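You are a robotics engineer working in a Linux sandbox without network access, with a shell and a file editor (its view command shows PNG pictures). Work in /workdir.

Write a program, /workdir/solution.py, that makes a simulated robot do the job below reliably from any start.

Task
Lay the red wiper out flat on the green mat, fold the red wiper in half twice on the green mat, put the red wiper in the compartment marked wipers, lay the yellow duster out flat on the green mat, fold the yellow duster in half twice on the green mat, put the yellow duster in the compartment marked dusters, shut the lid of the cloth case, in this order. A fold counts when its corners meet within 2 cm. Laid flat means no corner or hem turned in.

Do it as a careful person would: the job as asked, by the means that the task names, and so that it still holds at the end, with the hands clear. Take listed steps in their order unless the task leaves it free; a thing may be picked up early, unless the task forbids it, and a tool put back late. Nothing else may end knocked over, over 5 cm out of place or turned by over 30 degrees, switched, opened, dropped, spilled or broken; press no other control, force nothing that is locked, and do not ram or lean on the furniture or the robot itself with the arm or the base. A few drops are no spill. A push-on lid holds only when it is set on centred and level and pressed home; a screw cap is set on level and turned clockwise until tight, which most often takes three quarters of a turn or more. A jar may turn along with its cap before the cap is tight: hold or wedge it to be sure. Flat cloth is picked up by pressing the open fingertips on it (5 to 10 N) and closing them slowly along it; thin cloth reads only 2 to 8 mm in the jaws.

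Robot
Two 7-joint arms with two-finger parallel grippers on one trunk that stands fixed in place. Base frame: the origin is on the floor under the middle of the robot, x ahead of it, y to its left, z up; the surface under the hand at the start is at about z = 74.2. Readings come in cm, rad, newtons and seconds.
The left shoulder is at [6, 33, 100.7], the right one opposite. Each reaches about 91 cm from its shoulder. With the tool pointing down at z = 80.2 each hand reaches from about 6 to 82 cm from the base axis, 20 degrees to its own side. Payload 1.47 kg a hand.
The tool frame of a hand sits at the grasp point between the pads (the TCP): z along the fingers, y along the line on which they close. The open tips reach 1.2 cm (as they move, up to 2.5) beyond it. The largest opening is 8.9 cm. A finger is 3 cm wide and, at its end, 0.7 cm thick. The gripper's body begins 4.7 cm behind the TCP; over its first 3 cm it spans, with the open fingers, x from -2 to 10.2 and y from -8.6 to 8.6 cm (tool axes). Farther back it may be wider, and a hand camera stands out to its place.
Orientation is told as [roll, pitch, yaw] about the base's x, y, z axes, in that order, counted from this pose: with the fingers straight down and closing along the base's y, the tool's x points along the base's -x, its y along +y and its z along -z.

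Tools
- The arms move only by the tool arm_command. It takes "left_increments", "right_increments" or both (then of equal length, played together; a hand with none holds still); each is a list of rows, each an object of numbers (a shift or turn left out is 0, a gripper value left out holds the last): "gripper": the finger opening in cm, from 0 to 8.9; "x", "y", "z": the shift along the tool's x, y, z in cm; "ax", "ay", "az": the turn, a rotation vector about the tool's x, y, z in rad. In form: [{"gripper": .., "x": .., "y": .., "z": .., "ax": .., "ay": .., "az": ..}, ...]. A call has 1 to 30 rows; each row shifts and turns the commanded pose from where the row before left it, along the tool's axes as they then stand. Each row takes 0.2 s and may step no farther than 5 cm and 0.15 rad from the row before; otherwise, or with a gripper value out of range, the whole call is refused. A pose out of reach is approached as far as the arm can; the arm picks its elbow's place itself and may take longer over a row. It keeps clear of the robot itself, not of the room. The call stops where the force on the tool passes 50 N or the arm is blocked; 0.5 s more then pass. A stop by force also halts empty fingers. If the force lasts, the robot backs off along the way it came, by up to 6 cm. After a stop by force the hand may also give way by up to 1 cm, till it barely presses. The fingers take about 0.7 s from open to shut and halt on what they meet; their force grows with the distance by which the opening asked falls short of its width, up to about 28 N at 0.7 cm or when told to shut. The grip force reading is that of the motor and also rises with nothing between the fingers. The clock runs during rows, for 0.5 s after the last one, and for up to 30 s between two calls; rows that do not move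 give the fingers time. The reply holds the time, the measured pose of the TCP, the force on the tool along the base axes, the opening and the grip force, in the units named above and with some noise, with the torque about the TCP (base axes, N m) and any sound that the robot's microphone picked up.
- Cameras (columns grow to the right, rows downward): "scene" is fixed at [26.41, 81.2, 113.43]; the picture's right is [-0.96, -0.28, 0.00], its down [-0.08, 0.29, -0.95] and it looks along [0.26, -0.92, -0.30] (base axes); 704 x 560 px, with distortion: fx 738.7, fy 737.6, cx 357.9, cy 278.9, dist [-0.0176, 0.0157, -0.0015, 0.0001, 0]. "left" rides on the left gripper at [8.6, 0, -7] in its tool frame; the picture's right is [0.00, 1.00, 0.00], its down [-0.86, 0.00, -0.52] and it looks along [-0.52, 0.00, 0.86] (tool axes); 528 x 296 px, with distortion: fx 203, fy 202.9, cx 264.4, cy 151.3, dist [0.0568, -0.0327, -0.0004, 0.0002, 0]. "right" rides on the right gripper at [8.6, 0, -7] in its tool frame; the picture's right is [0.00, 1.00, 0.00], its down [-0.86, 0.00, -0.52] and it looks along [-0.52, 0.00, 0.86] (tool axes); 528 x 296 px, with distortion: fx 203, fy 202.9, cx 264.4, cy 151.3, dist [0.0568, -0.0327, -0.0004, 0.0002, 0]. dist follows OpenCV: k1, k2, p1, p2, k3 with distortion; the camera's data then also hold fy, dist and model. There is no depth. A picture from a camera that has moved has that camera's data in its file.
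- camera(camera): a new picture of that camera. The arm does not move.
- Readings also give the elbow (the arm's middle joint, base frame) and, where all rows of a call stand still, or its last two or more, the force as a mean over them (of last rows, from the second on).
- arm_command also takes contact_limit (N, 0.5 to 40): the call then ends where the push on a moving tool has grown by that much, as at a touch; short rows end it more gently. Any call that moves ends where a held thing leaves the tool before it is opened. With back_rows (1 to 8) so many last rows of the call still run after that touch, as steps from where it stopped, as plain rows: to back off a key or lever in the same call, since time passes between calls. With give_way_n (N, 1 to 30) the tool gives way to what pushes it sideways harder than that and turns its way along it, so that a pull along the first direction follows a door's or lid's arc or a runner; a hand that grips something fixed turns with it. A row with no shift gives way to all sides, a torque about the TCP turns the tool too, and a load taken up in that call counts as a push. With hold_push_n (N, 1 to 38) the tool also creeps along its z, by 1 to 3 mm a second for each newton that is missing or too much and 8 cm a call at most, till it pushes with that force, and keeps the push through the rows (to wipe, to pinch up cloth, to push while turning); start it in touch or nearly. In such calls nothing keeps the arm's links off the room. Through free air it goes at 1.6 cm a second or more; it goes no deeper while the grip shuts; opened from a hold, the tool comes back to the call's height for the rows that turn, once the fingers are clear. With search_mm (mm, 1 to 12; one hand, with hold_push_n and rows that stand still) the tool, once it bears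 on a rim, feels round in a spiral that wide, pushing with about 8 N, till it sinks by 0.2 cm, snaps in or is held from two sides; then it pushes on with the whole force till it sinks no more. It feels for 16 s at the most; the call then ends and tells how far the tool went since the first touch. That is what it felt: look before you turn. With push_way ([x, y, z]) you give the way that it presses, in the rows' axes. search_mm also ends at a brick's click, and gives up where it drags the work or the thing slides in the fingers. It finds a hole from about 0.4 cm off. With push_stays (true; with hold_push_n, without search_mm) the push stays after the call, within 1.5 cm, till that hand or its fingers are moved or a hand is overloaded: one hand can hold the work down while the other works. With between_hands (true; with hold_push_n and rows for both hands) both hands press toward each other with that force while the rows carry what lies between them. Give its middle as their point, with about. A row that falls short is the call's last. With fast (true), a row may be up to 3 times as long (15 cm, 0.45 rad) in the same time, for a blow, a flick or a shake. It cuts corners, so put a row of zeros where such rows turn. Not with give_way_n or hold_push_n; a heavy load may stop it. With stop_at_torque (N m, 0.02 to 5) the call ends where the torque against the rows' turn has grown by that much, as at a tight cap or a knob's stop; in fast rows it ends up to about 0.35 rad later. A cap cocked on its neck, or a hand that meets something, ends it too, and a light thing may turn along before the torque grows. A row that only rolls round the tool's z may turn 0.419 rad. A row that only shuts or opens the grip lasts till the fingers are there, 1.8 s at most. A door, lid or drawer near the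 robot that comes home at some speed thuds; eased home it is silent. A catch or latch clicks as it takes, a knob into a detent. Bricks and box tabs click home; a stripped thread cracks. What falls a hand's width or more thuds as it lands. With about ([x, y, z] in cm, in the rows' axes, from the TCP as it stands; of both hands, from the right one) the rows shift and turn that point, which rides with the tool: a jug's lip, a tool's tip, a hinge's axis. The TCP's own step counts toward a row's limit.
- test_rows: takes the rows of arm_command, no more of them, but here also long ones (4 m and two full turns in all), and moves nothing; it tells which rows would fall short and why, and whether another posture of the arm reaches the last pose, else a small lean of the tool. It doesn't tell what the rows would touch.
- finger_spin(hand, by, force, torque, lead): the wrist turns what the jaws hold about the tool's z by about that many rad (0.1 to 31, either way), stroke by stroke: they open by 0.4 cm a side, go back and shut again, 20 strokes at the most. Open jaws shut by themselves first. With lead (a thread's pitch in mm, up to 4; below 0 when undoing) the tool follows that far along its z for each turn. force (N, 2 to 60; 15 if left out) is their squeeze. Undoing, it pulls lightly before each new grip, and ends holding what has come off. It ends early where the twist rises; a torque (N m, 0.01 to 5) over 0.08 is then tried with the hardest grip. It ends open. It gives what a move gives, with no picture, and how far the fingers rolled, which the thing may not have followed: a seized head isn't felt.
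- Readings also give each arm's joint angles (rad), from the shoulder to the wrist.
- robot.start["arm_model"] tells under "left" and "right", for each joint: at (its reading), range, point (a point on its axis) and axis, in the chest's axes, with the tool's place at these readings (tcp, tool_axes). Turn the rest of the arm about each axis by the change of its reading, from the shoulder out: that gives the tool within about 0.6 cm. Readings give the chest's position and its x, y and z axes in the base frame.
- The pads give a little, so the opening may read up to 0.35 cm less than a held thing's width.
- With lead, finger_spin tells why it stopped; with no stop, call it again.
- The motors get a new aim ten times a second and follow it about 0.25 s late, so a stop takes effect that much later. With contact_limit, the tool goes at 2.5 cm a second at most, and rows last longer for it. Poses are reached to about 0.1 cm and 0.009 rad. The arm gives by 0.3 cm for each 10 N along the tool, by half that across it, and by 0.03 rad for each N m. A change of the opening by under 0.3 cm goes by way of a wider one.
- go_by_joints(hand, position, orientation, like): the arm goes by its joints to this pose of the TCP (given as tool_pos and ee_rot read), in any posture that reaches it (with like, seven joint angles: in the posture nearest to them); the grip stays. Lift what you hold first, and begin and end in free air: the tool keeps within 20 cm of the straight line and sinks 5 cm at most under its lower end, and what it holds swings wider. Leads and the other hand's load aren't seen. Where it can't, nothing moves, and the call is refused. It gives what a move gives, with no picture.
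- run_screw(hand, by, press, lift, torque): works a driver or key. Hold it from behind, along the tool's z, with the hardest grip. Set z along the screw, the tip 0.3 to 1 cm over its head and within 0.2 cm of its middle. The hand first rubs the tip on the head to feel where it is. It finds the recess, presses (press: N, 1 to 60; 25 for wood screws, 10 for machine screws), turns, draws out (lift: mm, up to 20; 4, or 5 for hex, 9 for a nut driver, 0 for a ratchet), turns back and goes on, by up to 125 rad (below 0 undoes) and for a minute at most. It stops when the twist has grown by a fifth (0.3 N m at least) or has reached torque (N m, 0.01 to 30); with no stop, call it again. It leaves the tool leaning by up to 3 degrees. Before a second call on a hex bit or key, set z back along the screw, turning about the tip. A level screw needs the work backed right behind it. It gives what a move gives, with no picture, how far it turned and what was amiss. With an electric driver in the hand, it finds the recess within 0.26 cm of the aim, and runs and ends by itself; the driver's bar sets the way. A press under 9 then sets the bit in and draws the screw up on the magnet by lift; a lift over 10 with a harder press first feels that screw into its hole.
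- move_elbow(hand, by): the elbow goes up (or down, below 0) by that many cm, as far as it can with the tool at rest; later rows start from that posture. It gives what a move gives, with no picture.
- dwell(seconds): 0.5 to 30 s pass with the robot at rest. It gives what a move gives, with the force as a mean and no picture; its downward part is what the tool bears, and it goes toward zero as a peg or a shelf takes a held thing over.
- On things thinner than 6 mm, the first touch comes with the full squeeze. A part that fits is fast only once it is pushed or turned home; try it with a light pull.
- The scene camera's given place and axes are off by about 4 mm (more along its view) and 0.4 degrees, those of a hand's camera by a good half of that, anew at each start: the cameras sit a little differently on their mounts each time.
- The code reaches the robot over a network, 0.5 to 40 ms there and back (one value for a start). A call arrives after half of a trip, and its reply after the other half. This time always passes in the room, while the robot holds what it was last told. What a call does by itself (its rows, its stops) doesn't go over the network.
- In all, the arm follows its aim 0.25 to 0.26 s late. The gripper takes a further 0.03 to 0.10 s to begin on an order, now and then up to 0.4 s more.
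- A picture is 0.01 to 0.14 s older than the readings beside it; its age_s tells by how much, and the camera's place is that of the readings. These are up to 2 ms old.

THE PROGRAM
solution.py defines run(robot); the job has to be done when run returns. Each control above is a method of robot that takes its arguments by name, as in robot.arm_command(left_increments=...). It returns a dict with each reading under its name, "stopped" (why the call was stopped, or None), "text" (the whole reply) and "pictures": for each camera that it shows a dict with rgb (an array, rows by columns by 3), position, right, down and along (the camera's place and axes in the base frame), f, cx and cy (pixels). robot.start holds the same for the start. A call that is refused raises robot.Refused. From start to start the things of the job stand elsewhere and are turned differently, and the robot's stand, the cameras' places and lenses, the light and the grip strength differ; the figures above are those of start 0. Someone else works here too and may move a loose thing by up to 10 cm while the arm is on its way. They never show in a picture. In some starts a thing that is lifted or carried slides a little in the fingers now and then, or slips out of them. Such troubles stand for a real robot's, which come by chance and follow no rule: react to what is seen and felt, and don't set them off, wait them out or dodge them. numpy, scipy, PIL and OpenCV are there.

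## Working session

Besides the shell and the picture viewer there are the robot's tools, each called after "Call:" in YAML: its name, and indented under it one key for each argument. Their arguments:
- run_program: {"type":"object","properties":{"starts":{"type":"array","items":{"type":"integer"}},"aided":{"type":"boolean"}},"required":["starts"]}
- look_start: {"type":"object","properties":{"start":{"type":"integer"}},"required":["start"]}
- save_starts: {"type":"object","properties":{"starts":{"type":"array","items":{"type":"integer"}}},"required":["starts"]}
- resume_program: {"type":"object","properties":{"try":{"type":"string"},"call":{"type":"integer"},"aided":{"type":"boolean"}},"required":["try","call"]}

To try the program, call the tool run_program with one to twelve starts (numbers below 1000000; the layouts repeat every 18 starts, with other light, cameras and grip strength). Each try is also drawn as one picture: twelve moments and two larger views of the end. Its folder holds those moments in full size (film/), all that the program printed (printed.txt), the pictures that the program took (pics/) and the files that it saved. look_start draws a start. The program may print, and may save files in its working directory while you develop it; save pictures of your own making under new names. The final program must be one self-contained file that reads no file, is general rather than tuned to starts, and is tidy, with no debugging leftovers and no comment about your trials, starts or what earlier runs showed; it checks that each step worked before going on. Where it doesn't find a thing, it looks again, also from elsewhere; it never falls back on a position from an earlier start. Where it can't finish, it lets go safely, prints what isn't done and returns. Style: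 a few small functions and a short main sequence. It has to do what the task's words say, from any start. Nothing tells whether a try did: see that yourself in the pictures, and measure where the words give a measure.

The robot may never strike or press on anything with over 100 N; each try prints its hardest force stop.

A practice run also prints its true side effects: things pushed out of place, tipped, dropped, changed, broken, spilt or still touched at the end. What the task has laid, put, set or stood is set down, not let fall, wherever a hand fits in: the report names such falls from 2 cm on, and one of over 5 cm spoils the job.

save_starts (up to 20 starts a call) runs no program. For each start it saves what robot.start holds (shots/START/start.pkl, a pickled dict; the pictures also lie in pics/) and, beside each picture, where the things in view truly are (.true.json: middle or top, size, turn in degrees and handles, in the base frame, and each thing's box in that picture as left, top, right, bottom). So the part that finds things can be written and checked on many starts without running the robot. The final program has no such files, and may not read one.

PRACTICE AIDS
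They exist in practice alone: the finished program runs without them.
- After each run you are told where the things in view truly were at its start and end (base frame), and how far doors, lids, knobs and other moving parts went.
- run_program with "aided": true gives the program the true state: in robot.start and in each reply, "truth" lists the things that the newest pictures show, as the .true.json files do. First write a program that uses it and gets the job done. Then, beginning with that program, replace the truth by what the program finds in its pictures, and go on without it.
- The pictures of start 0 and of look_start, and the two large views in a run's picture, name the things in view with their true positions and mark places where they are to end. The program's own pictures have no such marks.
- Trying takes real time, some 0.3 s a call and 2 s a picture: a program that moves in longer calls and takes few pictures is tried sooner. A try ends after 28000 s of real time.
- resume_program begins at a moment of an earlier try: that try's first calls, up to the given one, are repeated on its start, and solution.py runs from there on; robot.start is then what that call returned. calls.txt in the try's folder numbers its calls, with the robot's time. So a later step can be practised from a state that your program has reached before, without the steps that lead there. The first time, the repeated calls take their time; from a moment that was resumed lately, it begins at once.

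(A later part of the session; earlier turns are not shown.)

Call:
run_program:
  starts: [1008,1009,1010,1013,1014,1015,1017,1019,1020,1022,1024,1025]
  aided: false

```text
start 1008: the program ran to its end; ended at 2799 s after 1265 calls; force stops 0; side effects: none; picture: runs/031_start1008/film.png
truly, at the start (base frame, cm): red wiper middle [48.5, 18.7, 75.9]; green mat top [58.7, -14.0, 74.2], turned -90.0 degrees; compartment marked wipers top [71.9, -22.1, 74.6], turned 113.0 degrees; yellow duster middle [67.9, 23.5, 76.0]; compartment marked dusters top [54.5, -29.7, 74.6], turned 113.0 degrees; cloth case lid middle [57.8, -13.5, 88.9], turned to 110.0 degrees (shut 0.0, open 110.0); cloth case middle [63.2, -25.9, 76.4], turned 113.0 degrees
truly, at the end (base frame, cm): red wiper middle [70.9, -21.7, 75.3]; green mat top [58.7, -14.0, 74.2], turned -90.0 degrees; compartment marked wipers top [70.4, -22.5, 74.6], turned 113.0 degrees; yellow duster middle [52.5, -30.5, 75.5]; compartment marked dusters top [52.9, -30.0, 74.6], turned 113.0 degrees; cloth case lid middle [61.9, -26.9, 78.9], turned to -0.0 degrees (shut 0.0, open 110.0)
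truly, parts that move: cloth case lid turns from 0 (shut) to 110 (open) degrees: 110 at the start, -0 to 110 on the way, -0 at the end
Done: both cloths are folded and in the shut case.

start 1009: the program ran to its end; ended at 1393 s after 643 calls; force stops 0; side effects: none; picture: runs/031_start1009/film.png
truly, at the start (base frame, cm): red wiper middle [43.1, 23.7, 76.0]; green mat top [53.8, -9.0, 74.2], turned -90.0 degrees; compartment marked wipers top [41.0, -49.5, 74.5], turned -8.0 degrees; yellow duster middle [67.2, 27.4, 75.8]; compartment marked dusters top [43.6, -30.7, 74.6], turned -8.0 degrees; cloth case lid middle [55.7, -42.0, 88.8], turned to 110.0 degrees (shut 0.0, open 110.0); cloth case middle [42.3, -40.1, 76.4], turned -8.0 degrees
truly, at the end (base frame, cm): red wiper middle [39.2, -50.3, 75.3]; green mat top [53.8, -9.0, 74.2], turned -90.0 degrees; compartment marked wipers top [39.9, -49.6, 74.5], turned -7.0 degrees; yellow duster middle [42.2, -30.5, 75.2]; compartment marked dusters top [42.3, -30.8, 74.6], turned -7.0 degrees; cloth case lid middle [40.4, -40.2, 78.8], turned to -0.0 degrees (shut 0.0, open 110.0); cloth case middle [41.1, -40.2, 76.4], turned -7.0 degrees
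truly, parts that move: cloth case lid turns from 0 (shut) to 110 (open) degrees: 110 at the start, -0 to 110 on the way, -0 at the end
Done: both cloths are folded and in the shut case.

start 1010: the program ran to its end; ended at 3917 s after 1810 calls; force stops 0; side effects: none; picture: runs/031_start1010/film.png
truly, at the start (base frame, cm): red wiper middle [30.3, 44.1, 76.2]; green mat top [43.8, 11.0, 74.2], turned -90.0 degrees; compartment marked wipers top [43.7, -28.5, 74.4], turned -106.0 degrees; yellow duster middle [58.2, 44.0, 76.0]; compartment marked dusters top [61.9, -33.7, 74.4], turned -106.0 degrees; cloth case middle [52.8, -31.1, 76.2], turned -106.0 degrees
truly, at the end (base frame, cm): red wiper middle [40.9, -28.8, 75.4]; green mat top [43.8, 11.0, 74.2], turned -90.0 degrees; compartment marked wipers top [42.4, -28.4, 74.4], turned -106.0 degrees; yellow duster middle [62.1, -34.1, 75.4]; compartment marked dusters top [60.7, -33.5, 74.4], turned -106.0 degrees; cloth case lid middle [51.7, -30.3, 78.7], turned to -0.0 degrees (shut 0.0, open 110.0); cloth case middle [51.5, -30.9, 76.2], turned -106.0 degrees
truly, parts that move: cloth case lid turns from 0 (shut) to 110 (open) degrees: 110 at the start, -0 to 110 on the way, -0 at the end
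Done: both cloths are folded and in the shut case.

start 1013: the program ran to its end; ended at 4754 s after 2131 calls; force stops 1, the hardest at 50 N; side effects: wc duster is still touched; picture: runs/031_start1013/film.png
truly, at the start (base frame, cm): red wiper middle [47.2, 27.3, 76.3]; green mat top [58.8, -14.0, 74.2], turned -90.0 degrees; compartment marked wipers top [69.3, -29.0, 74.6], turned 20.0 degrees; yellow duster middle [69.2, 23.6, 75.7]; compartment marked dusters top [62.7, -11.2, 74.6], turned 20.0 degrees; cloth case middle [66.0, -20.1, 76.4], turned 20.0 degrees; cloth case lid middle [78.7, -15.4, 88.9], turned to 110.0 degrees (shut 0.0, open 110.0)
truly, at the end (base frame, cm): red wiper middle [46.7, -60.2, 75.0]; green mat top [58.8, -14.0, 74.2], turned -90.0 degrees; compartment marked wipers top [47.3, -61.0, 74.4], turned -90.0 degrees; yellow duster middle [57.8, 1.9, 75.4]; compartment marked dusters top [66.3, -61.0, 74.4], turned -90.0 degrees
truly, parts that move: cloth case lid turns from 0 (shut) to 110 (open) degrees: 110 at the start, 110 to 110 on the way, 110 at the end
5, in lay_flat
    holds, ahead = lay_out(rig, mat, grasps, sense), sense * X
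                   ~~~~~~~^^^^^^^^^^^^^^^^^^^^^^^^^
  File "solution.py", line 1290, in lay_out
    if time.time() - rig.robot.t0 > 8400: raise Late()
                                          ^^^^^^^^^^^^
<run_path>.Late

start 1014: the program ran to its end; ended at 1703 s after 762 calls; force stops 0; side effects: none; picture: runs/031_start1014/film.png
truly, at the start (base frame, cm): red wiper middle [48.2, 25.9, 75.8]; green mat top [58.8, -14.0, 74.2], turned -90.0 degrees; yellow duster middle [69.2, 18.3, 75.8]; compartment marked dusters top [62.7, -28.0, 74.6], turned 144.0 degrees; cloth case lid middle [57.4, -12.4, 88.9], turned to 110.0 degrees (shut 0.0, open 110.0); cloth case middle [68.3, -20.4, 76.4], turned 144.0 degrees
truly, at the end (base frame, cm): red wiper middle [72.7, -12.5, 75.4]; green mat top [58.8, -14.0, 74.2], turned -90.0 degrees; compartment marked wipers top [72.4, -12.7, 74.6], turned 143.0 degrees; yellow duster middle [60.6, -27.6, 75.2]; compartment marked dusters top [61.1, -27.9, 74.6], turned 143.0 degrees
truly, parts that move: cloth case lid turns from 0 (shut) to 110 (open) degrees: 110 at the start, -0 to 110 on the way, -0 at the end
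Done: both cloths are folded and in the shut case.

start 1015: the program ran to its end; ended at 1337 s after 604 calls; force stops 0; side effects: none; picture: runs/031_start1015/film.png
truly, at the start (base frame, cm): red wiper middle [39.5, 33.1, 75.9]; green mat top [48.8, -4.0, 74.2], turned -90.0 degrees; compartment marked wipers top [62.7, -32.2, 74.6], turned 154.0 degrees; yellow duster middle [61.5, 27.5, 76.0]; compartment marked dusters top [54.3, -49.2, 74.5], turned 154.0 degrees; cloth case lid middle [46.3, -34.8, 88.8], turned to 110.0 degrees (shut 0.0, open 110.0); cloth case middle [58.5, -40.7, 76.4], turned 154.0 degrees
truly, at the end (base frame, cm): red wiper middle [61.5, -32.2, 75.3]; green mat top [48.8, -4.0, 74.2], turned -90.0 degrees; compartment marked wipers top [61.3, -32.2, 74.6], turned 153.0 degrees; yellow duster middle [52.4, -49.9, 75.5]; compartment marked dusters top [52.7, -49.2, 74.5], turned 153.0 degrees; cloth case lid middle [57.7, -41.1, 78.8], turned to -0.0 degrees (shut 0.0, open 110.0); cloth case middle [57.0, -40.7, 76.4], turned 153.0 degrees
truly, parts that move: cloth case lid turns from 0 (shut) to 110 (open) degrees: 110 at the start, -0 to 110 on the way, -0 at the end
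Done: both cloths are folded and in the shut case.

start 1017: the program ran to its end; ended at 4106 s after 1893 calls; force stops 0; side effects: none; picture: runs/031_start1017/film.png
truly, at the start (base frame, cm): red wiper middle [45.4, 18.0, 75.9]; green mat top [58.8, -14.0, 74.2], turned -90.0 degrees; compartment marked wipers top [72.1, -13.5, 74.6], turned -167.0 degrees; yellow duster middle [67.2, 21.5, 75.8]; compartment marked dusters top [76.5, -32.0, 74.6], turned -167.0 degrees; cloth case lid middle [61.2, -25.9, 88.9], turned to 110.0 degrees (shut 0.0, open 110.0); cloth case middle [74.3, -22.8, 76.4], turned -167.0 degrees
truly, at the end (base frame, cm): red wiper middle [70.5, -12.8, 75.3]; green mat top [58.8, -14.0, 74.2], turned -90.0 degrees; compartment marked wipers top [70.7, -13.4, 74.6], turned -166.0 degrees; yellow duster middle [76.2, -32.5, 75.4]; compartment marked dusters top [75.2, -31.9, 74.6], turned -166.0 degrees
truly, parts that move: cloth case lid turns from 0 (shut) to 110 (open) degrees: 110 at the start, -0 to 110 on the way, -0 at the end
Done: both cloths are folded and in the shut case.

start 1019: the program ran to its end; ended at 2705 s after 1212 calls; force stops 0; side effects: none; picture: runs/031_start1019/film.png
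truly, at the start (base frame, cm): red wiper middle [35.8, 28.7, 76.1]; green mat top [48.8, -4.0, 74.2], turned -90.0 degrees; compartment marked wipers top [67.3, -46.3, 74.4], turned 86.0 degrees; yellow duster middle [61.2, 28.0, 75.9]; compartment marked dusters top [48.3, -45.0, 74.4], turned 86.0 degrees; cloth case lid middle [58.8, -32.2, 88.7], turned to 110.0 degrees (shut 0.0, open 110.0); cloth case middle [57.8, -45.7, 76.2], turned 86.0 degrees
truly, at the end (base frame, cm): red wiper middle [66.5, -46.3, 74.9]; green mat top [48.8, -4.0, 74.2], turned -90.0 degrees; compartment marked wipers top [65.8, -45.7, 74.4], turned 86.0 degrees; yellow duster middle [46.4, -45.1, 75.0]; compartment marked dusters top [46.8, -44.4, 74.4], turned 86.0 degrees; cloth case lid middle [56.3, -45.7, 78.7], turned to -0.0 degrees (shut 0.0, open 110.0); cloth case middle [56.3, -45.0, 76.2], turned 86.0 degrees
truly, parts that move: cloth case lid turns from 0 (shut) to 110 (open) degrees: 110 at the start, -0 to 110 on the way, -0 at the end
Done: both cloths are folded and in the shut case.

start 1020: the program ran to its end; ended at 3445 s after 1571 calls; force stops 0; side effects: none; picture: runs/031_start1020/film.png
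truly, at the start (base frame, cm): red wiper middle [35.9, 27.3, 76.0]; green mat top [48.7, -4.0, 74.2], turned -90.0 degrees; compartment marked wipers top [63.5, -21.3, 74.6], turned 172.0 degrees; yellow duster middle [61.7, 36.9, 75.8]; compartment marked dusters top [60.9, -40.1, 74.5], turned 172.0 degrees; cloth case lid middle [48.8, -29.0, 88.8], turned to 110.0 degrees (shut 0.0, open 110.0); cloth case middle [62.2, -30.7, 76.4], turned 172.0 degrees
truly, at the end (base frame, cm): red wiper middle [63.2, -20.7, 75.3]; green mat top [48.7, -4.0, 74.2], turned -90.0 degrees; compartment marked wipers top [62.3, -21.2, 74.6], turned 172.0 degrees; yellow duster middle [59.6, -40.5, 75.3]; compartment marked dusters top [59.8, -40.1, 74.5], turned 172.0 degrees; cloth case lid middle [61.8, -30.8, 78.9], turned to -0.0 degrees (shut 0.0, open 110.0); cloth case middle [61.1, -30.7, 76.4], turned 172.0 degrees
truly, parts that move: cloth case lid turns from 0 (shut) to 110 (open) degrees: 110 at the start, -0 to 110 on the way, -0 at the end
Done: both cloths are folded and in the shut case.

start 1022: the program ran to its end; ended at 2816 s after 1263 calls; force stops 0; side effects: none; picture: runs/031_start1022/film.png
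truly, at the start (base frame, cm): red wiper middle [40.0, 35.6, 76.2]; green mat top [53.7, 1.0, 74.2], turned -90.0 degrees; compartment marked wipers top [73.5, -45.7, 74.4], turned 72.0 degrees; yellow duster middle [67.6, 38.7, 75.8]; compartment marked dusters top [55.4, -39.9, 74.4], turned 72.0 degrees; cloth case lid middle [68.5, -29.9, 88.7], turned to 110.0 degrees (shut 0.0, open 110.0)
truly, at the end (base frame, cm): green mat top [53.7, 1.0, 74.2], turned -90.0 degrees; yellow duster middle [53.7, -39.7, 75.4]; compartment marked dusters top [54.0, -39.7, 74.4], turned 73.0 degrees; cloth case lid middle [62.9, -43.2, 78.7], turned to -0.0 degrees (shut 0.0, open 110.0); cloth case middle [63.1, -42.5, 76.2], turned 73.0 degrees
truly, parts that move: cloth case lid turns from 0 (shut) to 110 (open) degrees: 110 at the start, -0 to 110 on the way, -0 at the end
Done: both cloths are folded and in the shut case.

start 1024: the program ran to its end; ended at 4234 s after 1936 calls; force stops 0; side effects: none; picture: runs/031_start1024/film.png
truly, at the start (base frame, cm): red wiper middle [47.6, 23.5, 76.1]; green mat top [58.8, -14.0, 74.2], turned -90.0 degrees; compartment marked wipers top [50.8, -24.0, 74.6], turned -70.0 degrees; yellow duster middle [70.6, 24.9, 75.9]; compartment marked dusters top [68.7, -17.6, 74.6], turned -70.0 degrees; cloth case lid middle [64.2, -33.5, 88.9], turned to 110.0 degrees (shut 0.0, open 110.0); cloth case middle [59.7, -20.8, 76.4], turned -70.0 degrees
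truly, at the end (base frame, cm): red wiper middle [49.6, -24.2, 75.5]; green mat top [58.8, -14.0, 74.2], turned -90.0 degrees; compartment marked wipers top [49.1, -24.3, 74.6], turned -70.0 degrees; yellow duster middle [68.0, -17.1, 75.3]; compartment marked dusters top [67.0, -17.9, 74.6], turned -70.0 degrees
truly, parts that move: cloth case lid turns from 0 (shut) to 110 (open) degrees: 110 at the start, -0 to 110 on the way, -0 at the end
Done: both cloths are folded and in the shut case.

start 1025: the program ran to its end; ended at 3302 s after 1527 calls; force stops 0; side effects: none; picture: runs/031_start1025/film.png
truly, at the start (base frame, cm): red wiper middle [45.5, 27.3, 75.8]; green mat top [58.8, -14.0, 74.2], turned -90.0 degrees; compartment marked wipers top [56.1, -24.9, 74.6], turned -133.0 degrees; yellow duster middle [71.5, 21.8, 75.9]; compartment marked dusters top [69.9, -37.9, 74.6], turned -133.0 degrees; cloth case lid middle [53.7, -41.2, 88.9], turned to 110.0 degrees (shut 0.0, open 110.0); cloth case middle [63.0, -31.4, 76.4], turned -133.0 degrees
truly, at the end (base frame, cm): red wiper middle [54.9, -24.2, 75.8]; green mat top [58.8, -14.0, 74.2], turned -90.0 degrees; compartment marked wipers top [54.8, -24.7, 74.6], turned -133.0 degrees; yellow duster middle [69.5, -37.9, 75.4]; compartment marked dusters top [68.6, -37.8, 74.6], turned -133.0 degrees; cloth case lid middle [62.2, -30.8, 78.9], turned to -0.0 degrees (shut 0.0, open 110.0); cloth case middle [61.7, -31.3, 76.4], turned -133.0 degrees
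truly, parts that move: cloth case lid turns from 0 (shut) to 110 (open) degrees: 110 at the start, -0 to 110 on the way, -0 at the end
Done: both cloths are folded and in the shut case.
```

```bash
cd /workdir; python3 dev/ev.py 031 | cut -c1-260; for d in runs/031_*; do echo $d $(grep -o "real=[0-9]*" $d/log.txt | tail -1); done
```

```text
1008 #282 t635  sk-1.46 J0.29/0.3 J0.29/0.3 J0.29/0.3 [14.4 14.7 30.5 29.7] |2 J0.19/0.3 J0.19/0.3 J0.19/0.3 [14.6 15.3 15.0 14.6] |S [14.4 15.3 15.1 14.6] J0.29/0.31 J0.29/0.31 J0.29/0.31 J0.29/0.31 J0.29/0.31 [13.9 14.9 14.9 14.8]
1008 #563 t1265  sk-0.72 J0.26/0.24 J0.26/0.24 J0.26/0.24 [14.4 14.7 30.2 29.7] |2 PRINT the yellow cloth: a move was stopped (s
1008 #637 t1420  sk-0.88 J0.28/0.28 J0.23/0.28 J0.23/0.28 [14.5 14.6 29.9 29.9] |2 PRINT the yellow cloth: a move was stopped (s
1008 #713 t1592  sk-0.64 J0.3/0.31 J0.3/0.31 J0.3/0.31 [14.8 14.6 29.9 29.7] |2 J0.23/0.17 PRINT the yellow cloth: the jaws do not hold 
1008 #834 t1850  sk0.04 J0.25/0.23 J0.25/0.23 J0.25/0.23 [14.8 14.7 30.1 29.8] |2 J0.2/0.25 PRINT the yellow cloth: the jaws do not hold 
1008 #911 t2010  sk-0.14 J0.31/0.28 J0.31/0.28 J0.31/0.28 [14.7 14.6 30.1 29.8] |2 J0.26/0.28 J0.19/0.28 J0.19/0.28 [14.5 15.5 14.7 15.2] |S [14.5 15.5 14.7 15.2] J0.41/0.25 J0.41/0.25 J0.41/0.25 J0.41/0.25 J0.41/0.25 [14.6 14.8 14.4 12.8] PRINT the yellow clo
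1008 #1153 t2548  sk2.13 J0.28/0.28 J0.28/0.28 J0.28/0.28 [14.7 14.8 30.7 29.6] |2 J0.23/0.3 J0.23/0.3 J0.23/0.3 [15.4 15.7 14.5 15.4] |S [15.2 15.6 14.4 15.6] J0.43/0.4 J0.43/0.4 J0.43/0.4 J0.43/0.4 J0.43/0.36 [15.2 15.1 14.8 15.1]
1009 #170 t376  sk0.19 J0.28/0.24 J0.28/0.24 J0.28/0.24 [14.4 14.8 29.6 29.6] |2 J0.21/0.34 J0.21/0.34 J0.21/0.34 [15.6 15.3 14.9 15.0] |S [15.3 15.2 14.9 15.0] J0.38/0.33 J0.33/0.33 J0.33/0.33 J0.33/0.33 J0.38/0.33 [14.6 15.3 14.9 15.2]
1009 #382 t834  sk-0.37 J0.24/0.24 J0.24/0.24 J0.24/0.24 [14.8 14.8 30.3 29.9] |2 J0.2/0.19 PRINT the yellow cloth: the jaws do not hold 
1009 #451 t982  sk-0.86 J0.25/0.26 J0.25/0.26 J0.25/0.26 [14.8 14.9 30.1 29.7] |2 J0.18/0.2 PRINT the yellow cloth: the jaws do not hold 
1009 #520 t1127  sk1.18 J0.24/0.22 J0.24/0.22 J0.24/0.22 [14.8 14.6 30.4 29.7] |2 J0.2/0.3 J0.2/0.3 J0.2/0.3 [14.8 15.2 14.8 15.2] |S [14.9 15.2 14.9 15.2] J0.34/0.44 J0.34/0.44 J0.34/0.44 J0.34/0.44 J0.34/0.44 [14.6 15.1 14.8 14.8]
1010 #156 t342  sk1.61 J0.26/0.27 J0.26/0.27 J0.26/0.27 [14.8 14.9 30.0 30.0] |2 J0.18/0.37 J0.18/0.37 J0.18/0.37 [14.7 15.0 14.8 14.7] |S [14.6 15.0 14.8 14.8] J0.33/0.58 J0.33/0.58 J0.33/0.58 J0.33/0.58 J0.33/0.42 [14.8 15.8 14.8 15.1] PRINT the red cloth: t
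1010 #341 t758  sk-0.06 J0.27/0.22 J0.27/0.22 J0.27/0.22 [14.6 14.7 30.8 29.7] |2 J0.18/0.22 PRINT the red cloth: the jaws do not hold bot
1010 #415 t909  sk0.88 J0.27/0.26 J0.27/0.26 J0.27/0.26 [14.9 14.4 29.6 29.7] |2 J0.19/0.24 PRINT the red cloth: the jaws do not hold bot
1010 #484 t1052  sk-0.25 J0.29/0.28 J0.29/0.28 J0.29/0.28 [14.9 14.6 29.6 30.0] |2 J0.21/0.28 J0.21/0.28 J0.21/0.28 [14.9 15.6 15.1 14.7] |S [14.9 15.6 15.0 14.7] J0.45/0.24 J0.45/0.24 J0.45/0.24 J0.45/0.24 J0.45/0.24 [15.1 15.3 15.0 14.9]
1010 #748 t1641  sk0.46 J0.33/0.28 J0.28/0.28 J0.28/0.28 [14.3 14.2 30.7 30.1] |2 J0.17/0.25 PRINT the yellow cloth: the jaws do not hold 
1010 #890 t1935  sk-1.99 J0.26/0.28 J0.26/0.28 J0.26/0.28 [14.6 14.8 30.2 30.2] |2 J0.18/0.34 J0.18/0.34 J0.18/0.34 [15.7 15.9 14.4 14.9] |S [15.5 15.8 14.4 14.8] J0.94/0.25 J0.94/0.25 J0.94/0.25 J0.94/0.25 J0.94/0.25 [15.0 14.8 14.8 15.7] PRINT the yellow clo
1010 #1068 t2325  sk1.74 J0.3/0.29 J0.3/0.29 J0.3/0.29 [14.5 14.7 31.4 29.8] PRINT the yellow cloth: the corners of the fi
1010 #1120 t2447  sk1.00 J0.27/0.23 J0.27/0.23 J0.27/0.23 [14.9 14.6 30.4 30.2] |2 J0.2/0.23 PRINT the yellow cloth: the jaws do not hold 
1010 #1209 t2624  sk0.75 J0.28/0.23 J0.28/0.23 J0.28/0.23 [14.8 14.4 31.1 30.1] |2 J0.19/0.35 J0.19/0.35 J0.19/0.35 [14.5 15.1 14.7 15.7] |S [14.4 15.1 14.7 15.7] J0.44/0.46 J0.44/0.46 J0.44/0.46 J0.44/0.46 J0.44/0.46 [14.1 15.9 15.0 14.6] PRINT the yellow clo
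1010 #1523 t3319  sk1.53 J0.24/0.24 J0.24/0.24 J0.24/0.24 [14.7 14.8 30.6 30.2] |2 J0.2/0.26 J0.2/0.26 J0.2/0.26 [14.1 15.0 15.4 15.2] PRINT the yellow cloth: the packet's corners 
1010 #1684 t3664  sk0.58 J0.24/0.24 J0.24/0.24 J0.24/0.24 [14.6 14.5 29.8 29.7] |2 J0.21/0.34 J0.21/0.34 J0.21/0.34 [15.8 14.9 14.9 16.4] |S [15.7 14.9 14.8 16.4] J0.33/0.37 J0.33/0.37 J0.33/0.37 J0.33/0.37 J0.33/0.37 [14.8 14.9 14.3 14.4]
1013 #285 t649  sk2.82 J0.27/0.24 J0.27/0.24 J0.27/0.24 [14.7 14.6 30.2 29.8] |2 J0.25/0.27 J0.25/0.22 J0.25/0.22 [16.7 13.4 19.4 15.7] PRINT the red cloth: the packet's corners do 
1013 #527 t1190  sk-0.57 J0.25/0.27 J0.25/0.27 J0.25/0.27 [14.5 14.8 29.7 29.7] |2 J0.24/0.32 J0.24/0.27 J0.27/0.3 [15.1 15.7 14.8 14.7] |S [15.0 15.7 14.8 14.6] J0.32/0.28 J0.32/0.28 J0.32/0.28 J0.32/0.28 J0.32/0.28 [14.8 14.2 17.4 14.8] PRINT the red cloth: 
1013 #787 t1774  sk2.81 J0.21/0.23 J0.21/0.23 J0.21/0.23 [14.4 14.0 29.9 29.7] |2 J0.27/0.29 J0.27/0.29 J0.27/0.29 [16.7 14.5 18.6 15.1] PRINT the red cloth: the packet's corners do 
1013 #1010 t2283  sk-0.47 J0.27/0.27 J0.27/0.27 J0.27/0.27 [14.7 14.5 30.0 29.3] |2 J0.25/0.29 J0.19/0.29 J0.19/0.29 [14.7 15.0 14.7 15.0] |S [14.6 14.9 14.7 14.9] J0.44/0.42 J0.44/0.42 J0.44/0.42 J0.44/0.42 J0.44/0.42 [15.3 15.4 14.5 15.1]
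1013 #1554 t3486  sk0.79 J0.28/0.3 J0.28/0.3 J0.28/0.3 [14.6 14.6 30.2 29.4] |2 J0.23/0.26 J0.23/0.26 J0.23/0.26 [16.0 15.4 14.9 16.1] PRINT the yellow cloth: the packet's corners 
1013 #1764 t3948  sk-1.06 J0.28/0.26 J0.28/0.26 J0.28/0.26 [14.7 14.8 30.0 29.4] |2 J0.23/0.21 PRINT the yellow cloth: the jaws do not hold 
1013 #1834 t4101  sk-0.73 J0.26/0.28 J0.26/0.28 J0.26/0.28 [14.8 14.7 30.1 29.7] |2 J0.2/0.29 J0.24/0.29 J0.24/0.29 [16.2 15.6 15.1 11.0] PRINT the yellow cloth: the packet's corners 
1013 #1980 t4423  sk1.72 J0.28/0.23 J0.28/0.23 J0.28/0.23 [14.5 14.7 31.0 30.3] |2 J0.21/0.37 J0.21/0.37 J0.21/0.37 [14.9 14.9 14.8 16.5] |S [14.8 14.7 14.7 16.4] J0.32/0.42 J0.32/0.42 J0.32/0.42 J0.32/0.42 J0.32/0.42 [13.8 15.4 14.4 16.4] PRINT the yellow clo
1014 #181 t402  sk-0.10 J0.29/0.3 J0.29/0.3 J0.29/0.3 [15.1 15.1 30.7 30.8] |2 J0.23/0.27 J0.23/0.27 J0.23/0.27 [14.8 15.5 15.3 15.2] |S [14.7 15.2 15.1 15.0] J0.41/0.43 J0.41/0.39 J0.41/0.39 J0.41/0.39 J0.41/0.44 [14.4 16.0 15.1 15.0]
1014 #432 t952  sk-2.21 J0.3/0.26 J0.3/0.26 J0.3/0.26 [15.2 15.4 30.4 30.9] |2 J0.16/0.26 J0.16/0.26 J0.23/0.32 [15.2 15.6 15.2 17.4] PRINT the yellow cloth: the packet's corners 
1014 #650 t1441  sk1.10 J0.26/0.26 J0.26/0.26 J0.26/0.26 [15.3 15.2 30.9 30.5] |2 J0.16/0.37 J0.16/0.33 J0.16/0.33 [16.4 15.9 15.2 15.6] |S [16.1 15.7 15.1 15.5] J0.44/0.95 J0.44/0.95 J0.44/0.95 J0.44/0.95 J0.44/0.95 [15.9 15.6 15.3 15.8]
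1015 #166 t378  sk0.83 J0.27/0.27 J0.27/0.27 J0.27/0.27 [14.8 14.6 30.1 29.3] |2 J0.22/0.38 J0.22/0.38 J0.22/0.38 [15.3 15.7 15.4 14.6] |S [15.2 15.6 15.5 14.5] J0.33/0.39 J0.33/0.39 J0.33/0.39 J0.33/0.39 J0.33/0.39 [15.3 15.3 14.8 14.2]
1015 #379 t857  sk-0.52 J0.27/0.29 J0.27/0.29 J0.27/0.29 [14.6 14.8 29.8 30.4] |2 J0.21/0.39 J0.21/0.39 J0.21/0.39 [14.0 15.4 13.7 15.6] PRINT the yellow cloth: the packet's corners 
1015 #482 t1078  sk0.54 J0.23/0.23 J0.23/0.23 J0.23/0.23 [14.7 14.9 30.2 30.1] |2 J0.2/0.29 J0.2/0.29 J0.2/0.29 [14.8 15.3 14.7 14.4] |S [14.8 15.4 14.8 14.5] J0.96/0.32 J0.96/0.32 J0.96/0.32 J0.96/0.32 J0.96/0.32 [15.3 15.8 15.2 15.0]
1017 #186 t412  sk-1.25 J0.31/0.28 J0.31/0.28 J0.31/0.28 [14.6 14.6 30.1 29.4] |2 J0.2/1.06 PRINT the red cloth: the jaws do not hold bot
1017 #254 t558  sk0.27 J0.24/0.28 J0.24/0.28 J0.24/0.28 [14.6 14.6 30.3 29.7] |2 J0.18/0.81 PRINT the red cloth: the jaws do not hold bot
1017 #327 t705  sk-0.61 PRINT the red cloth: a move was stopped (stop
1017 #372 t799  sk-0.69 J0.27/0.28 J0.27/0.28 J0.27/0.28 [14.7 14.7 30.2 29.8] |2 J0.2/0.34 J0.2/0.34 J0.2/0.34 [14.9 15.7 15.2 14.7] |S [14.8 15.5 15.1 14.7] J0.27/0.42 J0.27/0.42 J0.27/0.42 J0.27/0.42 J0.27/0.42 [14.6 16.9 15.4 14.5] PRINT the red cloth: the
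1017 #728 t1601  sk-0.51 J0.22/0.28 J0.22/0.28 J0.22/0.28 [14.1 14.9 30.1 29.9] |2 J0.15/0.27 J0.15/0.27 J0.15/0.26 [16.4 15.3 19.6 15.3] PRINT the red cloth: the packet's corners do 
1017 #860 t1887  sk-2.29 J0.29/0.29 J0.29/0.29 J0.29/0.29 [14.6 14.8 30.7 29.8] |2 J0.19/0.36 J0.19/0.36 J0.19/0.36 [14.8 15.0 15.6 15.2] |S [14.6 14.8 15.5 15.1] J0.33/0.56 J0.33/0.56 J0.33/0.56 J0.33/0.56 J0.33/0.56 [14.0 15.8 15.3 14.8]
1017 #1215 t2680  sk-0.57 J0.29/0.3 J0.29/0.3 J0.29/0.3 [14.9 14.9 30.4 30.4] |2 J0.21/0.28 J0.21/0.28 J0.21/0.28 [14.7 14.6 15.2 8.0] PRINT the yellow cloth: the packet's corners 
1017 #1346 t2946  sk-0.54 J0.26/0.26 J0.26/0.26 J0.26/0.26 [14.9 14.9 30.4 30.2] |2 J0.19/0.19 PRINT the yellow cloth: the jaws do not hold 
1017 #1438 t3136  sk-1.74 J0.25/0.28 J0.25/0.28 J0.25/0.28 [14.9 14.9 30.6 30.1] |2 J0.16/0.17 PRINT the yellow cloth: the jaws do not hold 
1017 #1531 t3327  sk-1.88 J0.3/0.3 J0.3/0.3 J0.3/0.3 [15.0 14.9 30.2 30.3] |2 J0.2/0.16 PRINT the yellow cloth: the jaws do not hold 
1017 #1608 t3492  sk0.02 J0.29/0.24 J0.29/0.24 J0.29/0.24 [14.9 14.8 30.4 30.0] |2 PRINT the yellow cloth: a move was stopped (s
1017 #1677 t3640  sk-1.35 J0.29/0.3 J0.29/0.3 J0.29/0.3 [15.0 15.0 30.3 30.2] |2 J0.19/0.24 PRINT the yellow cloth: the jaws do not hold 
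1017 #1756 t3808  sk0.46 J0.31/0.29 J0.31/0.29 J0.31/0.29 [14.9 14.8 30.2 30.0] |2 J0.18/0.28 J0.18/0.28 J0.18/0.28 [15.6 15.5 15.2 15.2] |S [15.4 15.4 15.1 15.1] J0.36/0.36 J0.36/0.36 J0.36/0.36 J0.36/0.36 J0.36/0.36 [14.9 16.1 14.8 14.7]
1019 #117 t253  sk-1.74 J0.26/0.26 J0.26/0.26 J0.26/0.26 [14.5 14.6 29.4 29.5] |2 J0.21/0.25 PRINT the red cloth: the jaws do not hold bot
1019 #187 t403  sk-1.97 J0.25/0.29 J0.25/0.29 J0.25/0.29 [14.5 14.5 29.8 29.5] |2 J0.2/0.26 J0.2/0.26 J0.2/0.26 [13.8 14.8 16.1 15.6] PRINT the red cloth: the packet's corners do 
1019 #327 t702  sk0.59 J0.28/0.27 J0.28/0.27 J0.28/0.27 [14.6 14.6 29.9 29.7] |2 J0.21/0.36 J0.21/0.33 J0.21/0.35 [14.7 15.0 14.7 14.5] |S [14.6 14.9 14.7 14.5] J0.3/0.41 J0.3/0.41 J0.3/0.41 J0.3/0.41 J0.3/0.41 [14.9 14.9 15.0 14.8]
1019 #717 t1591  sk-2.09 J0.25/0.27 J0.25/0.27 J0.25/0.27 [14.8 14.7 30.0 29.6] |2 J0.19/0.28 J0.19/0.28 J0.19/0.28 [15.0 15.0 14.9 15.2] PRINT the yellow cloth: the packet's corners 
1019 #1028 t2300  sk-1.57 J0.3/0.29 J0.3/0.29 J0.3/0.29 [14.8 14.6 29.6 29.7] |2 J0.18/0.24 PRINT the yellow cloth: the jaws do not hold 
1019 #1105 t2465  sk-1.32 J0.28/0.26 J0.28/0.26 J0.28/0.26 [14.9 14.7 29.9 29.3] |2 J0.18/0.37 J0.18/0.37 J0.18/0.37 [15.2 14.7 14.7 14.7] |S [15.2 14.7 14.7 14.8] J0.37/0.41 J0.37/0.41 J0.37/0.41 J0.37/0.41 J0.37/0.41 [14.3 15.5 14.9 14.6]
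1020 #160 t352  sk-1.38 J0.29/0.24 J0.29/0.24 J0.29/0.24 [14.4 14.4 30.7 29.7] |2 J0.19/0.29 J0.19/0.29 J0.19/0.29 [14.7 14.5 16.4 15.0] |S [14.6 14.5 16.4 15.0] J0.4/0.37 J0.4/0.37 J0.4/0.37 J0.4/0.37 J0.4/0.37 [14.5 15.3 15.7 15.0]
1020 #697 t1569  sk-0.05 J0.27/0.27 J0.27/0.27 J0.27/0.27 [14.7 14.8 30.0 29.9] |2 J0.77/0.25 PRINT the yellow cloth: the jaws do not hold 
1020 #765 t1716  sk-0.02 J0.26/0.25 J0.26/0.25 J0.26/0.25 [14.6 14.6 30.1 29.7] |2 J0.19/0.24 PRINT the yellow cloth: the jaws do not hold 
1020 #833 t1859  sk0.53 PRINT the yellow cloth: a move was stopped (s
1020 #870 t1938  sk0.48 J0.26/0.26 J0.26/0.26 J0.26/0.26 [14.7 14.7 30.0 29.9] |2 J0.2/0.28 J0.2/0.28 J0.2/0.28 [15.3 14.5 15.1 8.3] PRINT the yellow cloth: the packet's corners 
1020 #1228 t2717  sk0.14 J0.28/0.28 J0.28/0.28 J0.28/0.28 [14.7 14.6 30.4 29.3] |2 J0.19/0.2 PRINT the yellow cloth: the jaws do not hold 
1020 #1306 t2878  sk0.27 J0.28/0.28 J0.28/0.28 J0.28/0.28 [14.6 14.5 30.2 29.6] |2 J0.21/0.24 PRINT the yellow cloth: the jaws do not hold 
1020 #1395 t3062  sk0.75 J0.28/0.24 J0.28/0.24 J0.28/0.24 [14.7 14.6 30.5 29.7] |2 J0.17/0.24 PRINT the yellow cloth: the jaws do not hold 
1020 #1463 t3211  sk-0.79 J0.27/0.28 J0.27/0.28 J0.27/0.28 [14.8 14.6 30.1 29.1] |2 J0.21/0.27 J0.21/0.27 J0.21/0.27 [15.0 15.3 14.5 14.7] |S [14.9 15.2 14.6 14.7] J0.24/0.48 J0.24/0.48 J0.24/0.48 J0.24/0.48 J0.24/0.48 [14.4 15.2 14.4 14.8]
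1022 #352 t795  sk0.04 J0.31/0.28 J0.31/0.28 J0.31/0.28 [13.7 14.9 29.8 29.9] PRINT the red cloth: the corners of the first
1022 #404 t918  sk-1.84 J0.24/0.24 J0.24/0.24 J0.24/0.24 [14.1 14.5 30.1 29.9] |2 J0.2/0.28 J0.2/0.28 J0.2/0.28 [15.3 15.0 19.3 16.1] PRINT the red cloth: the packet's corners do 
1022 #528 t1191  sk-2.07 J0.28/0.22 J0.28/0.22 J0.28/0.22 [14.4 14.9 30.2 29.8] |2 J0.18/0.36 J0.18/0.36 J0.18/0.36 [14.8 15.2 14.8 14.5] |S [14.7 15.2 14.8 14.5] J0.38/0.4 J0.38/0.4 J0.38/0.4 J0.38/0.4 J0.38/0.4 [14.7 15.1 15.2 14.7]
1022 #696 t1567  sk0.70 J0.29/0.28 J0.29/0.28 J0.29/0.28 [15.0 14.8 29.8 29.7] |2 J0.82/0.24 PRINT the yellow cloth: the jaws do not hold 
1022 #769 t1730  sk-0.11 J0.3/0.29 J0.3/0.29 J0.3/0.29 [14.8 14.8 29.9 30.0] |2 J0.2/0.22 PRINT the yellow cloth: the jaws do not hold 
1022 #881 t1981  sk-0.91 J0.31/0.31 J0.31/0.31 J0.31/0.31 [15.0 14.8 29.9 29.9] |2 J0.22/0.17 PRINT the yellow cloth: the jaws do not hold 
1022 #950 t2123  sk-0.05 J0.29/0.3 J0.29/0.3 J0.29/0.3 [14.8 14.8 30.4 30.3] |2 J0.19/0.3 J0.19/0.3 J0.19/0.3 [18.3 15.0 15.5 22.3] PRINT the yellow cloth: the packet's corners 
1022 #1106 t2462  sk1.19 J0.27/0.28 J0.27/0.28 J0.27/0.28 [13.7 14.6 29.9 30.1] PRINT the yellow cloth: the corners of the fi
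1022 #1150 t2568  sk-0.31 J0.28/0.28 J0.28/0.28 J0.28/0.28 [14.5 14.6 30.9 29.6] |2 J0.2/0.35 J0.2/0.3 J0.2/0.3 [15.2 15.3 14.6 14.8] |S [15.1 15.3 14.5 14.8] J0.41/0.53 J0.41/0.53 J0.41/0.53 J0.41/0.53 J0.41/0.53 [14.3 14.3 14.9 16.0]
1024 #188 t422  sk-3.00 J0.21/0.26 J0.21/0.26 J0.21/0.26 [14.6 14.7 29.8 29.4] |2 J0.26/0.28 J0.26/0.28 J0.26/0.28 [17.6 14.4 19.9 14.5] PRINT the red cloth: the packet's corners do 
1024 #433 t958  sk1.34 J0.23/0.23 J0.23/0.23 J0.23/0.23 [14.7 14.7 29.8 30.0] |2 J0.19/0.32 J0.19/0.32 J0.19/0.32 [15.0 14.3 15.5 14.6] |S [14.9 14.3 15.5 14.6] J0.98/0.46 J0.98/0.46 J0.98/0.46 J0.98/0.46 J0.98/0.46 [14.7 14.4 15.6 14.8]
1024 #1040 t2312  sk0.22 J0.26/0.28 J0.26/0.28 J0.26/0.34 [14.8 15.0 30.1 30.1] |2 J0.19/0.24 PRINT the yellow cloth: the jaws do not hold 
1024 #1109 t2462  sk0.68 J0.28/0.28 J0.28/0.28 J0.28/0.28 [14.8 14.9 30.1 30.1] |2 J0.19/0.25 PRINT the yellow cloth: the jaws do not hold 
1024 #1187 t2628  sk1.70 J0.25/0.29 J0.25/0.29 J0.25/0.29 [14.7 14.9 30.5 30.1] |2 J0.21/0.23 PRINT the yellow cloth: the jaws do not hold 
1024 #1268 t2790  sk-0.54 J0.28/0.25 J0.28/0.25 J0.28/0.25 [14.8 14.9 30.3 29.9] |2 J0.15/0.29 J0.15/0.25 J0.19/0.25 [15.6 14.6 14.9 18.1] PRINT the yellow cloth: the packet's corners 
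1024 #1509 t3312  sk1.09 J0.27/0.27 J0.27/0.27 J0.27/0.27 [14.8 14.9 30.3 30.1] |2 J0.2/0.22 PRINT the yellow cloth: the jaws do not hold 
1024 #1594 t3496  sk1.82 J0.28/0.27 J0.28/0.27 J0.28/0.27 [14.9 15.0 30.5 30.0] |2 J0.19/0.28 J0.19/0.28 J0.19/0.28 [15.6 14.9 14.7 16.8] PRINT the yellow cloth: the packet's corners 
1024 #1706 t3737  sk-0.26 J0.23/0.23 J0.23/0.23 J0.23/0.23 [14.5 14.7 30.2 29.5] |2 J0.22/0.26 J0.22/0.26 J0.22/0.26 [14.4 14.7 14.4 12.4] PRINT the yellow cloth: the packet's corners 
1024 #1825 t3976  sk2.09 J0.25/0.24 J0.25/0.24 J0.25/0.24 [15.0 15.0 29.9 29.7] |2 J0.18/0.39 J0.18/0.39 J0.18/0.39 [15.2 15.5 14.7 14.6] |S [15.1 15.5 14.7 14.7] J1.27/0.28 J1.27/0.28 J1.27/0.28 J1.27/0.28 J1.27/0.28 [15.4 15.1 14.8 15.4]
1025 #445 t983  sk0.47 J0.22/0.23 J0.22/0.23 J0.22/0.23 [14.4 14.5 29.7 29.2] |2 J0.21/0.25 PRINT the red cloth: the jaws do not hold bot
1025 #540 t1175  sk0.20 J0.29/0.26 J0.29/0.26 J0.29/0.26 [14.5 14.6 29.4 29.1] |2 J0.21/0.32 J0.21/0.32 J0.21/0.32 [14.6 14.4 14.9 14.2] |S [14.5 14.3 14.9 14.3] J0.27/0.82 J0.27/0.82 J0.27/0.82 J0.27/0.82 J0.27/0.82 [14.0 14.5 14.5 14.9]
1025 #824 t1810  sk-0.54 J0.23/0.28 J0.23/0.28 J0.23/0.28 [14.7 14.9 29.8 29.5] |2 J0.18/0.22 PRINT the yellow cloth: the jaws do not hold 
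1025 #917 t1985  sk-0.44 J0.3/0.26 J0.3/0.26 J0.3/0.26 [14.7 14.8 29.8 29.4] |2 J0.42/0.24 PRINT the yellow cloth: the jaws do not hold 
1025 #987 t2147  sk-0.28 J0.31/0.27 J0.31/0.27 J0.31/0.27 [14.7 14.7 29.8 29.4] |2 J0.22/0.2 PRINT the yellow cloth: the jaws do not hold 
1025 #1072 t2333  sk-0.71 J0.27/0.25 J0.27/0.25 J0.27/0.25 [14.6 14.6 29.5 29.2] |2 J0.21/0.24 PRINT the yellow cloth: the jaws do not hold 
1025 #1153 t2493  sk-0.93 J0.26/0.29 J0.26/0.29 J0.26/0.29 [14.6 14.6 29.7 29.3] |2 J0.18/0.23 PRINT the yellow cloth: the jaws do not hold 
1025 #1254 t2705  sk-0.76 J0.26/0.24 J0.26/0.24 J0.26/0.24 [14.5 14.6 29.9 29.5] |2 J0.19/0.24 PRINT the yellow cloth: the jaws do not hold 
1025 #1331 t2866  sk0.13 J0.24/0.27 J0.24/0.27 J0.24/0.27 [14.6 14.4 29.8 29.4] |2 J0.19/0.21 PRINT the yellow cloth: the jaws do not hold 
1025 #1415 t3045  sk0.99 J0.3/0.27 J0.25/0.27 J0.25/0.27 [14.8 14.8 29.6 29.4] |2 J0.21/0.31 J0.21/0.31 J0.21/0.31 [14.8 15.3 14.6 14.6] |S [14.8 15.3 14.5 14.7] J0.43/0.44 J0.43/0.44 J0.43/0.44 J0.43/0.44 J0.43/0.44 [14.2 15.2 14.8 14.6]
runs/031_start1008 real=5315
runs/031_start1009 real=3025
runs/031_start1010 real=7119
runs/031_start1013 real=8504
runs/031_start1014 real=3575
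runs/031_start1015 real=3156
runs/031_start1017 real=7166
runs/031_start1019 real=5115
runs/031_start1020 real=6474
runs/031_start1022 real=5296
runs/031_start1024 real=7547
runs/031_start1025 real=5762
```

```bash
cd /workdir; cat runs/031_*/log.txt | grep "^PRINT" | sed 's/(.*)//; s/red\|yellow/C/' | cut -c1-110 | sort | uniq -c | sort -rn; cat dev/ev.py
```

```text
     81 PRINT laying out the C cloth: the cloth offers no second hold; going on
     37 PRINT the C cloth: the jaws do not hold both hems; laying it out anew
     23 PRINT the C cloth: the packet's corners do not meet; laying it out anew
     11 PRINT Done: both cloths are folded and in the shut case.
     10 PRINT laying out the C cloth: a move was stopped ; going on
      9 PRINT move_case: a move was stopped ; trying again
      9 PRINT laying out the C cloth: a hand has no cloth; going on
      5 PRINT the C cloth: a move was stopped ; laying it out anew
      3 PRINT the C cloth: the corners of the first fold do not meet; laying it out anew
      2 PRINT the C cloth: the packet does not lie within its compartment; laying it out anew
      1 PRINT laying out the C cloth: the left arm fell short; going on
# ev.py RUN : one line per fold cycle
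import re,sys,glob
for d in sorted(glob.glob(f'/workdir/runs/{sys.argv[1]}_start*'),key=lambda d:int(d.split('start')[1])):
    L=open(d+'/log.txt').read().split('\n'); out=None; n=t=0; var=''; sk=''
    for l in L:
        m=re.match(r'#(\d+) t=([\d.]+)',l)
        if m: n,t=m.group(1),float(m.group(2))
        if l.startswith('VARIANT'): var=''.join(v for k,v in re.findall(r"'(\w+)': '?([\w.]+)",l) if k=='name').replace('after','A').replace('with','W')
        if l.startswith('>> fold_first'): out=[d.split('start')[1],f'#{n} t{t:.0f}',var,'sk'+sk]
        m=re.match(r'== find_cloth area=(\d+).*mid=(\[.*?\]).*size=\[(.*?)\].*skew=(\S+)',l)
        if m: sk=m.group(4)
        if out is None: continue
        if l.startswith('>> fold_second'): out.append('|2')
        if l.startswith('>> stow'): out.append('|S')
        if l.startswith(('LOWER','JAWS','TAKE','TILT','GRIP')): out.append(l[0]+l.split(' ',1)[1].replace(', ','/').replace(' ',':').strip('[]'))
        if m: out.append(f"[{' '.join(f'{float(x):.1f}' for x in m.group(3).split(','))}]")
        if l.startswith(('FAILED','PRINT the','CRASH')): out.append(l[:45]); print(*out); out=None
        elif l.startswith(('>> put_away','>> shut_lid','>> lay_flat')): print(*out); out=None
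    if out: print(*out)
```

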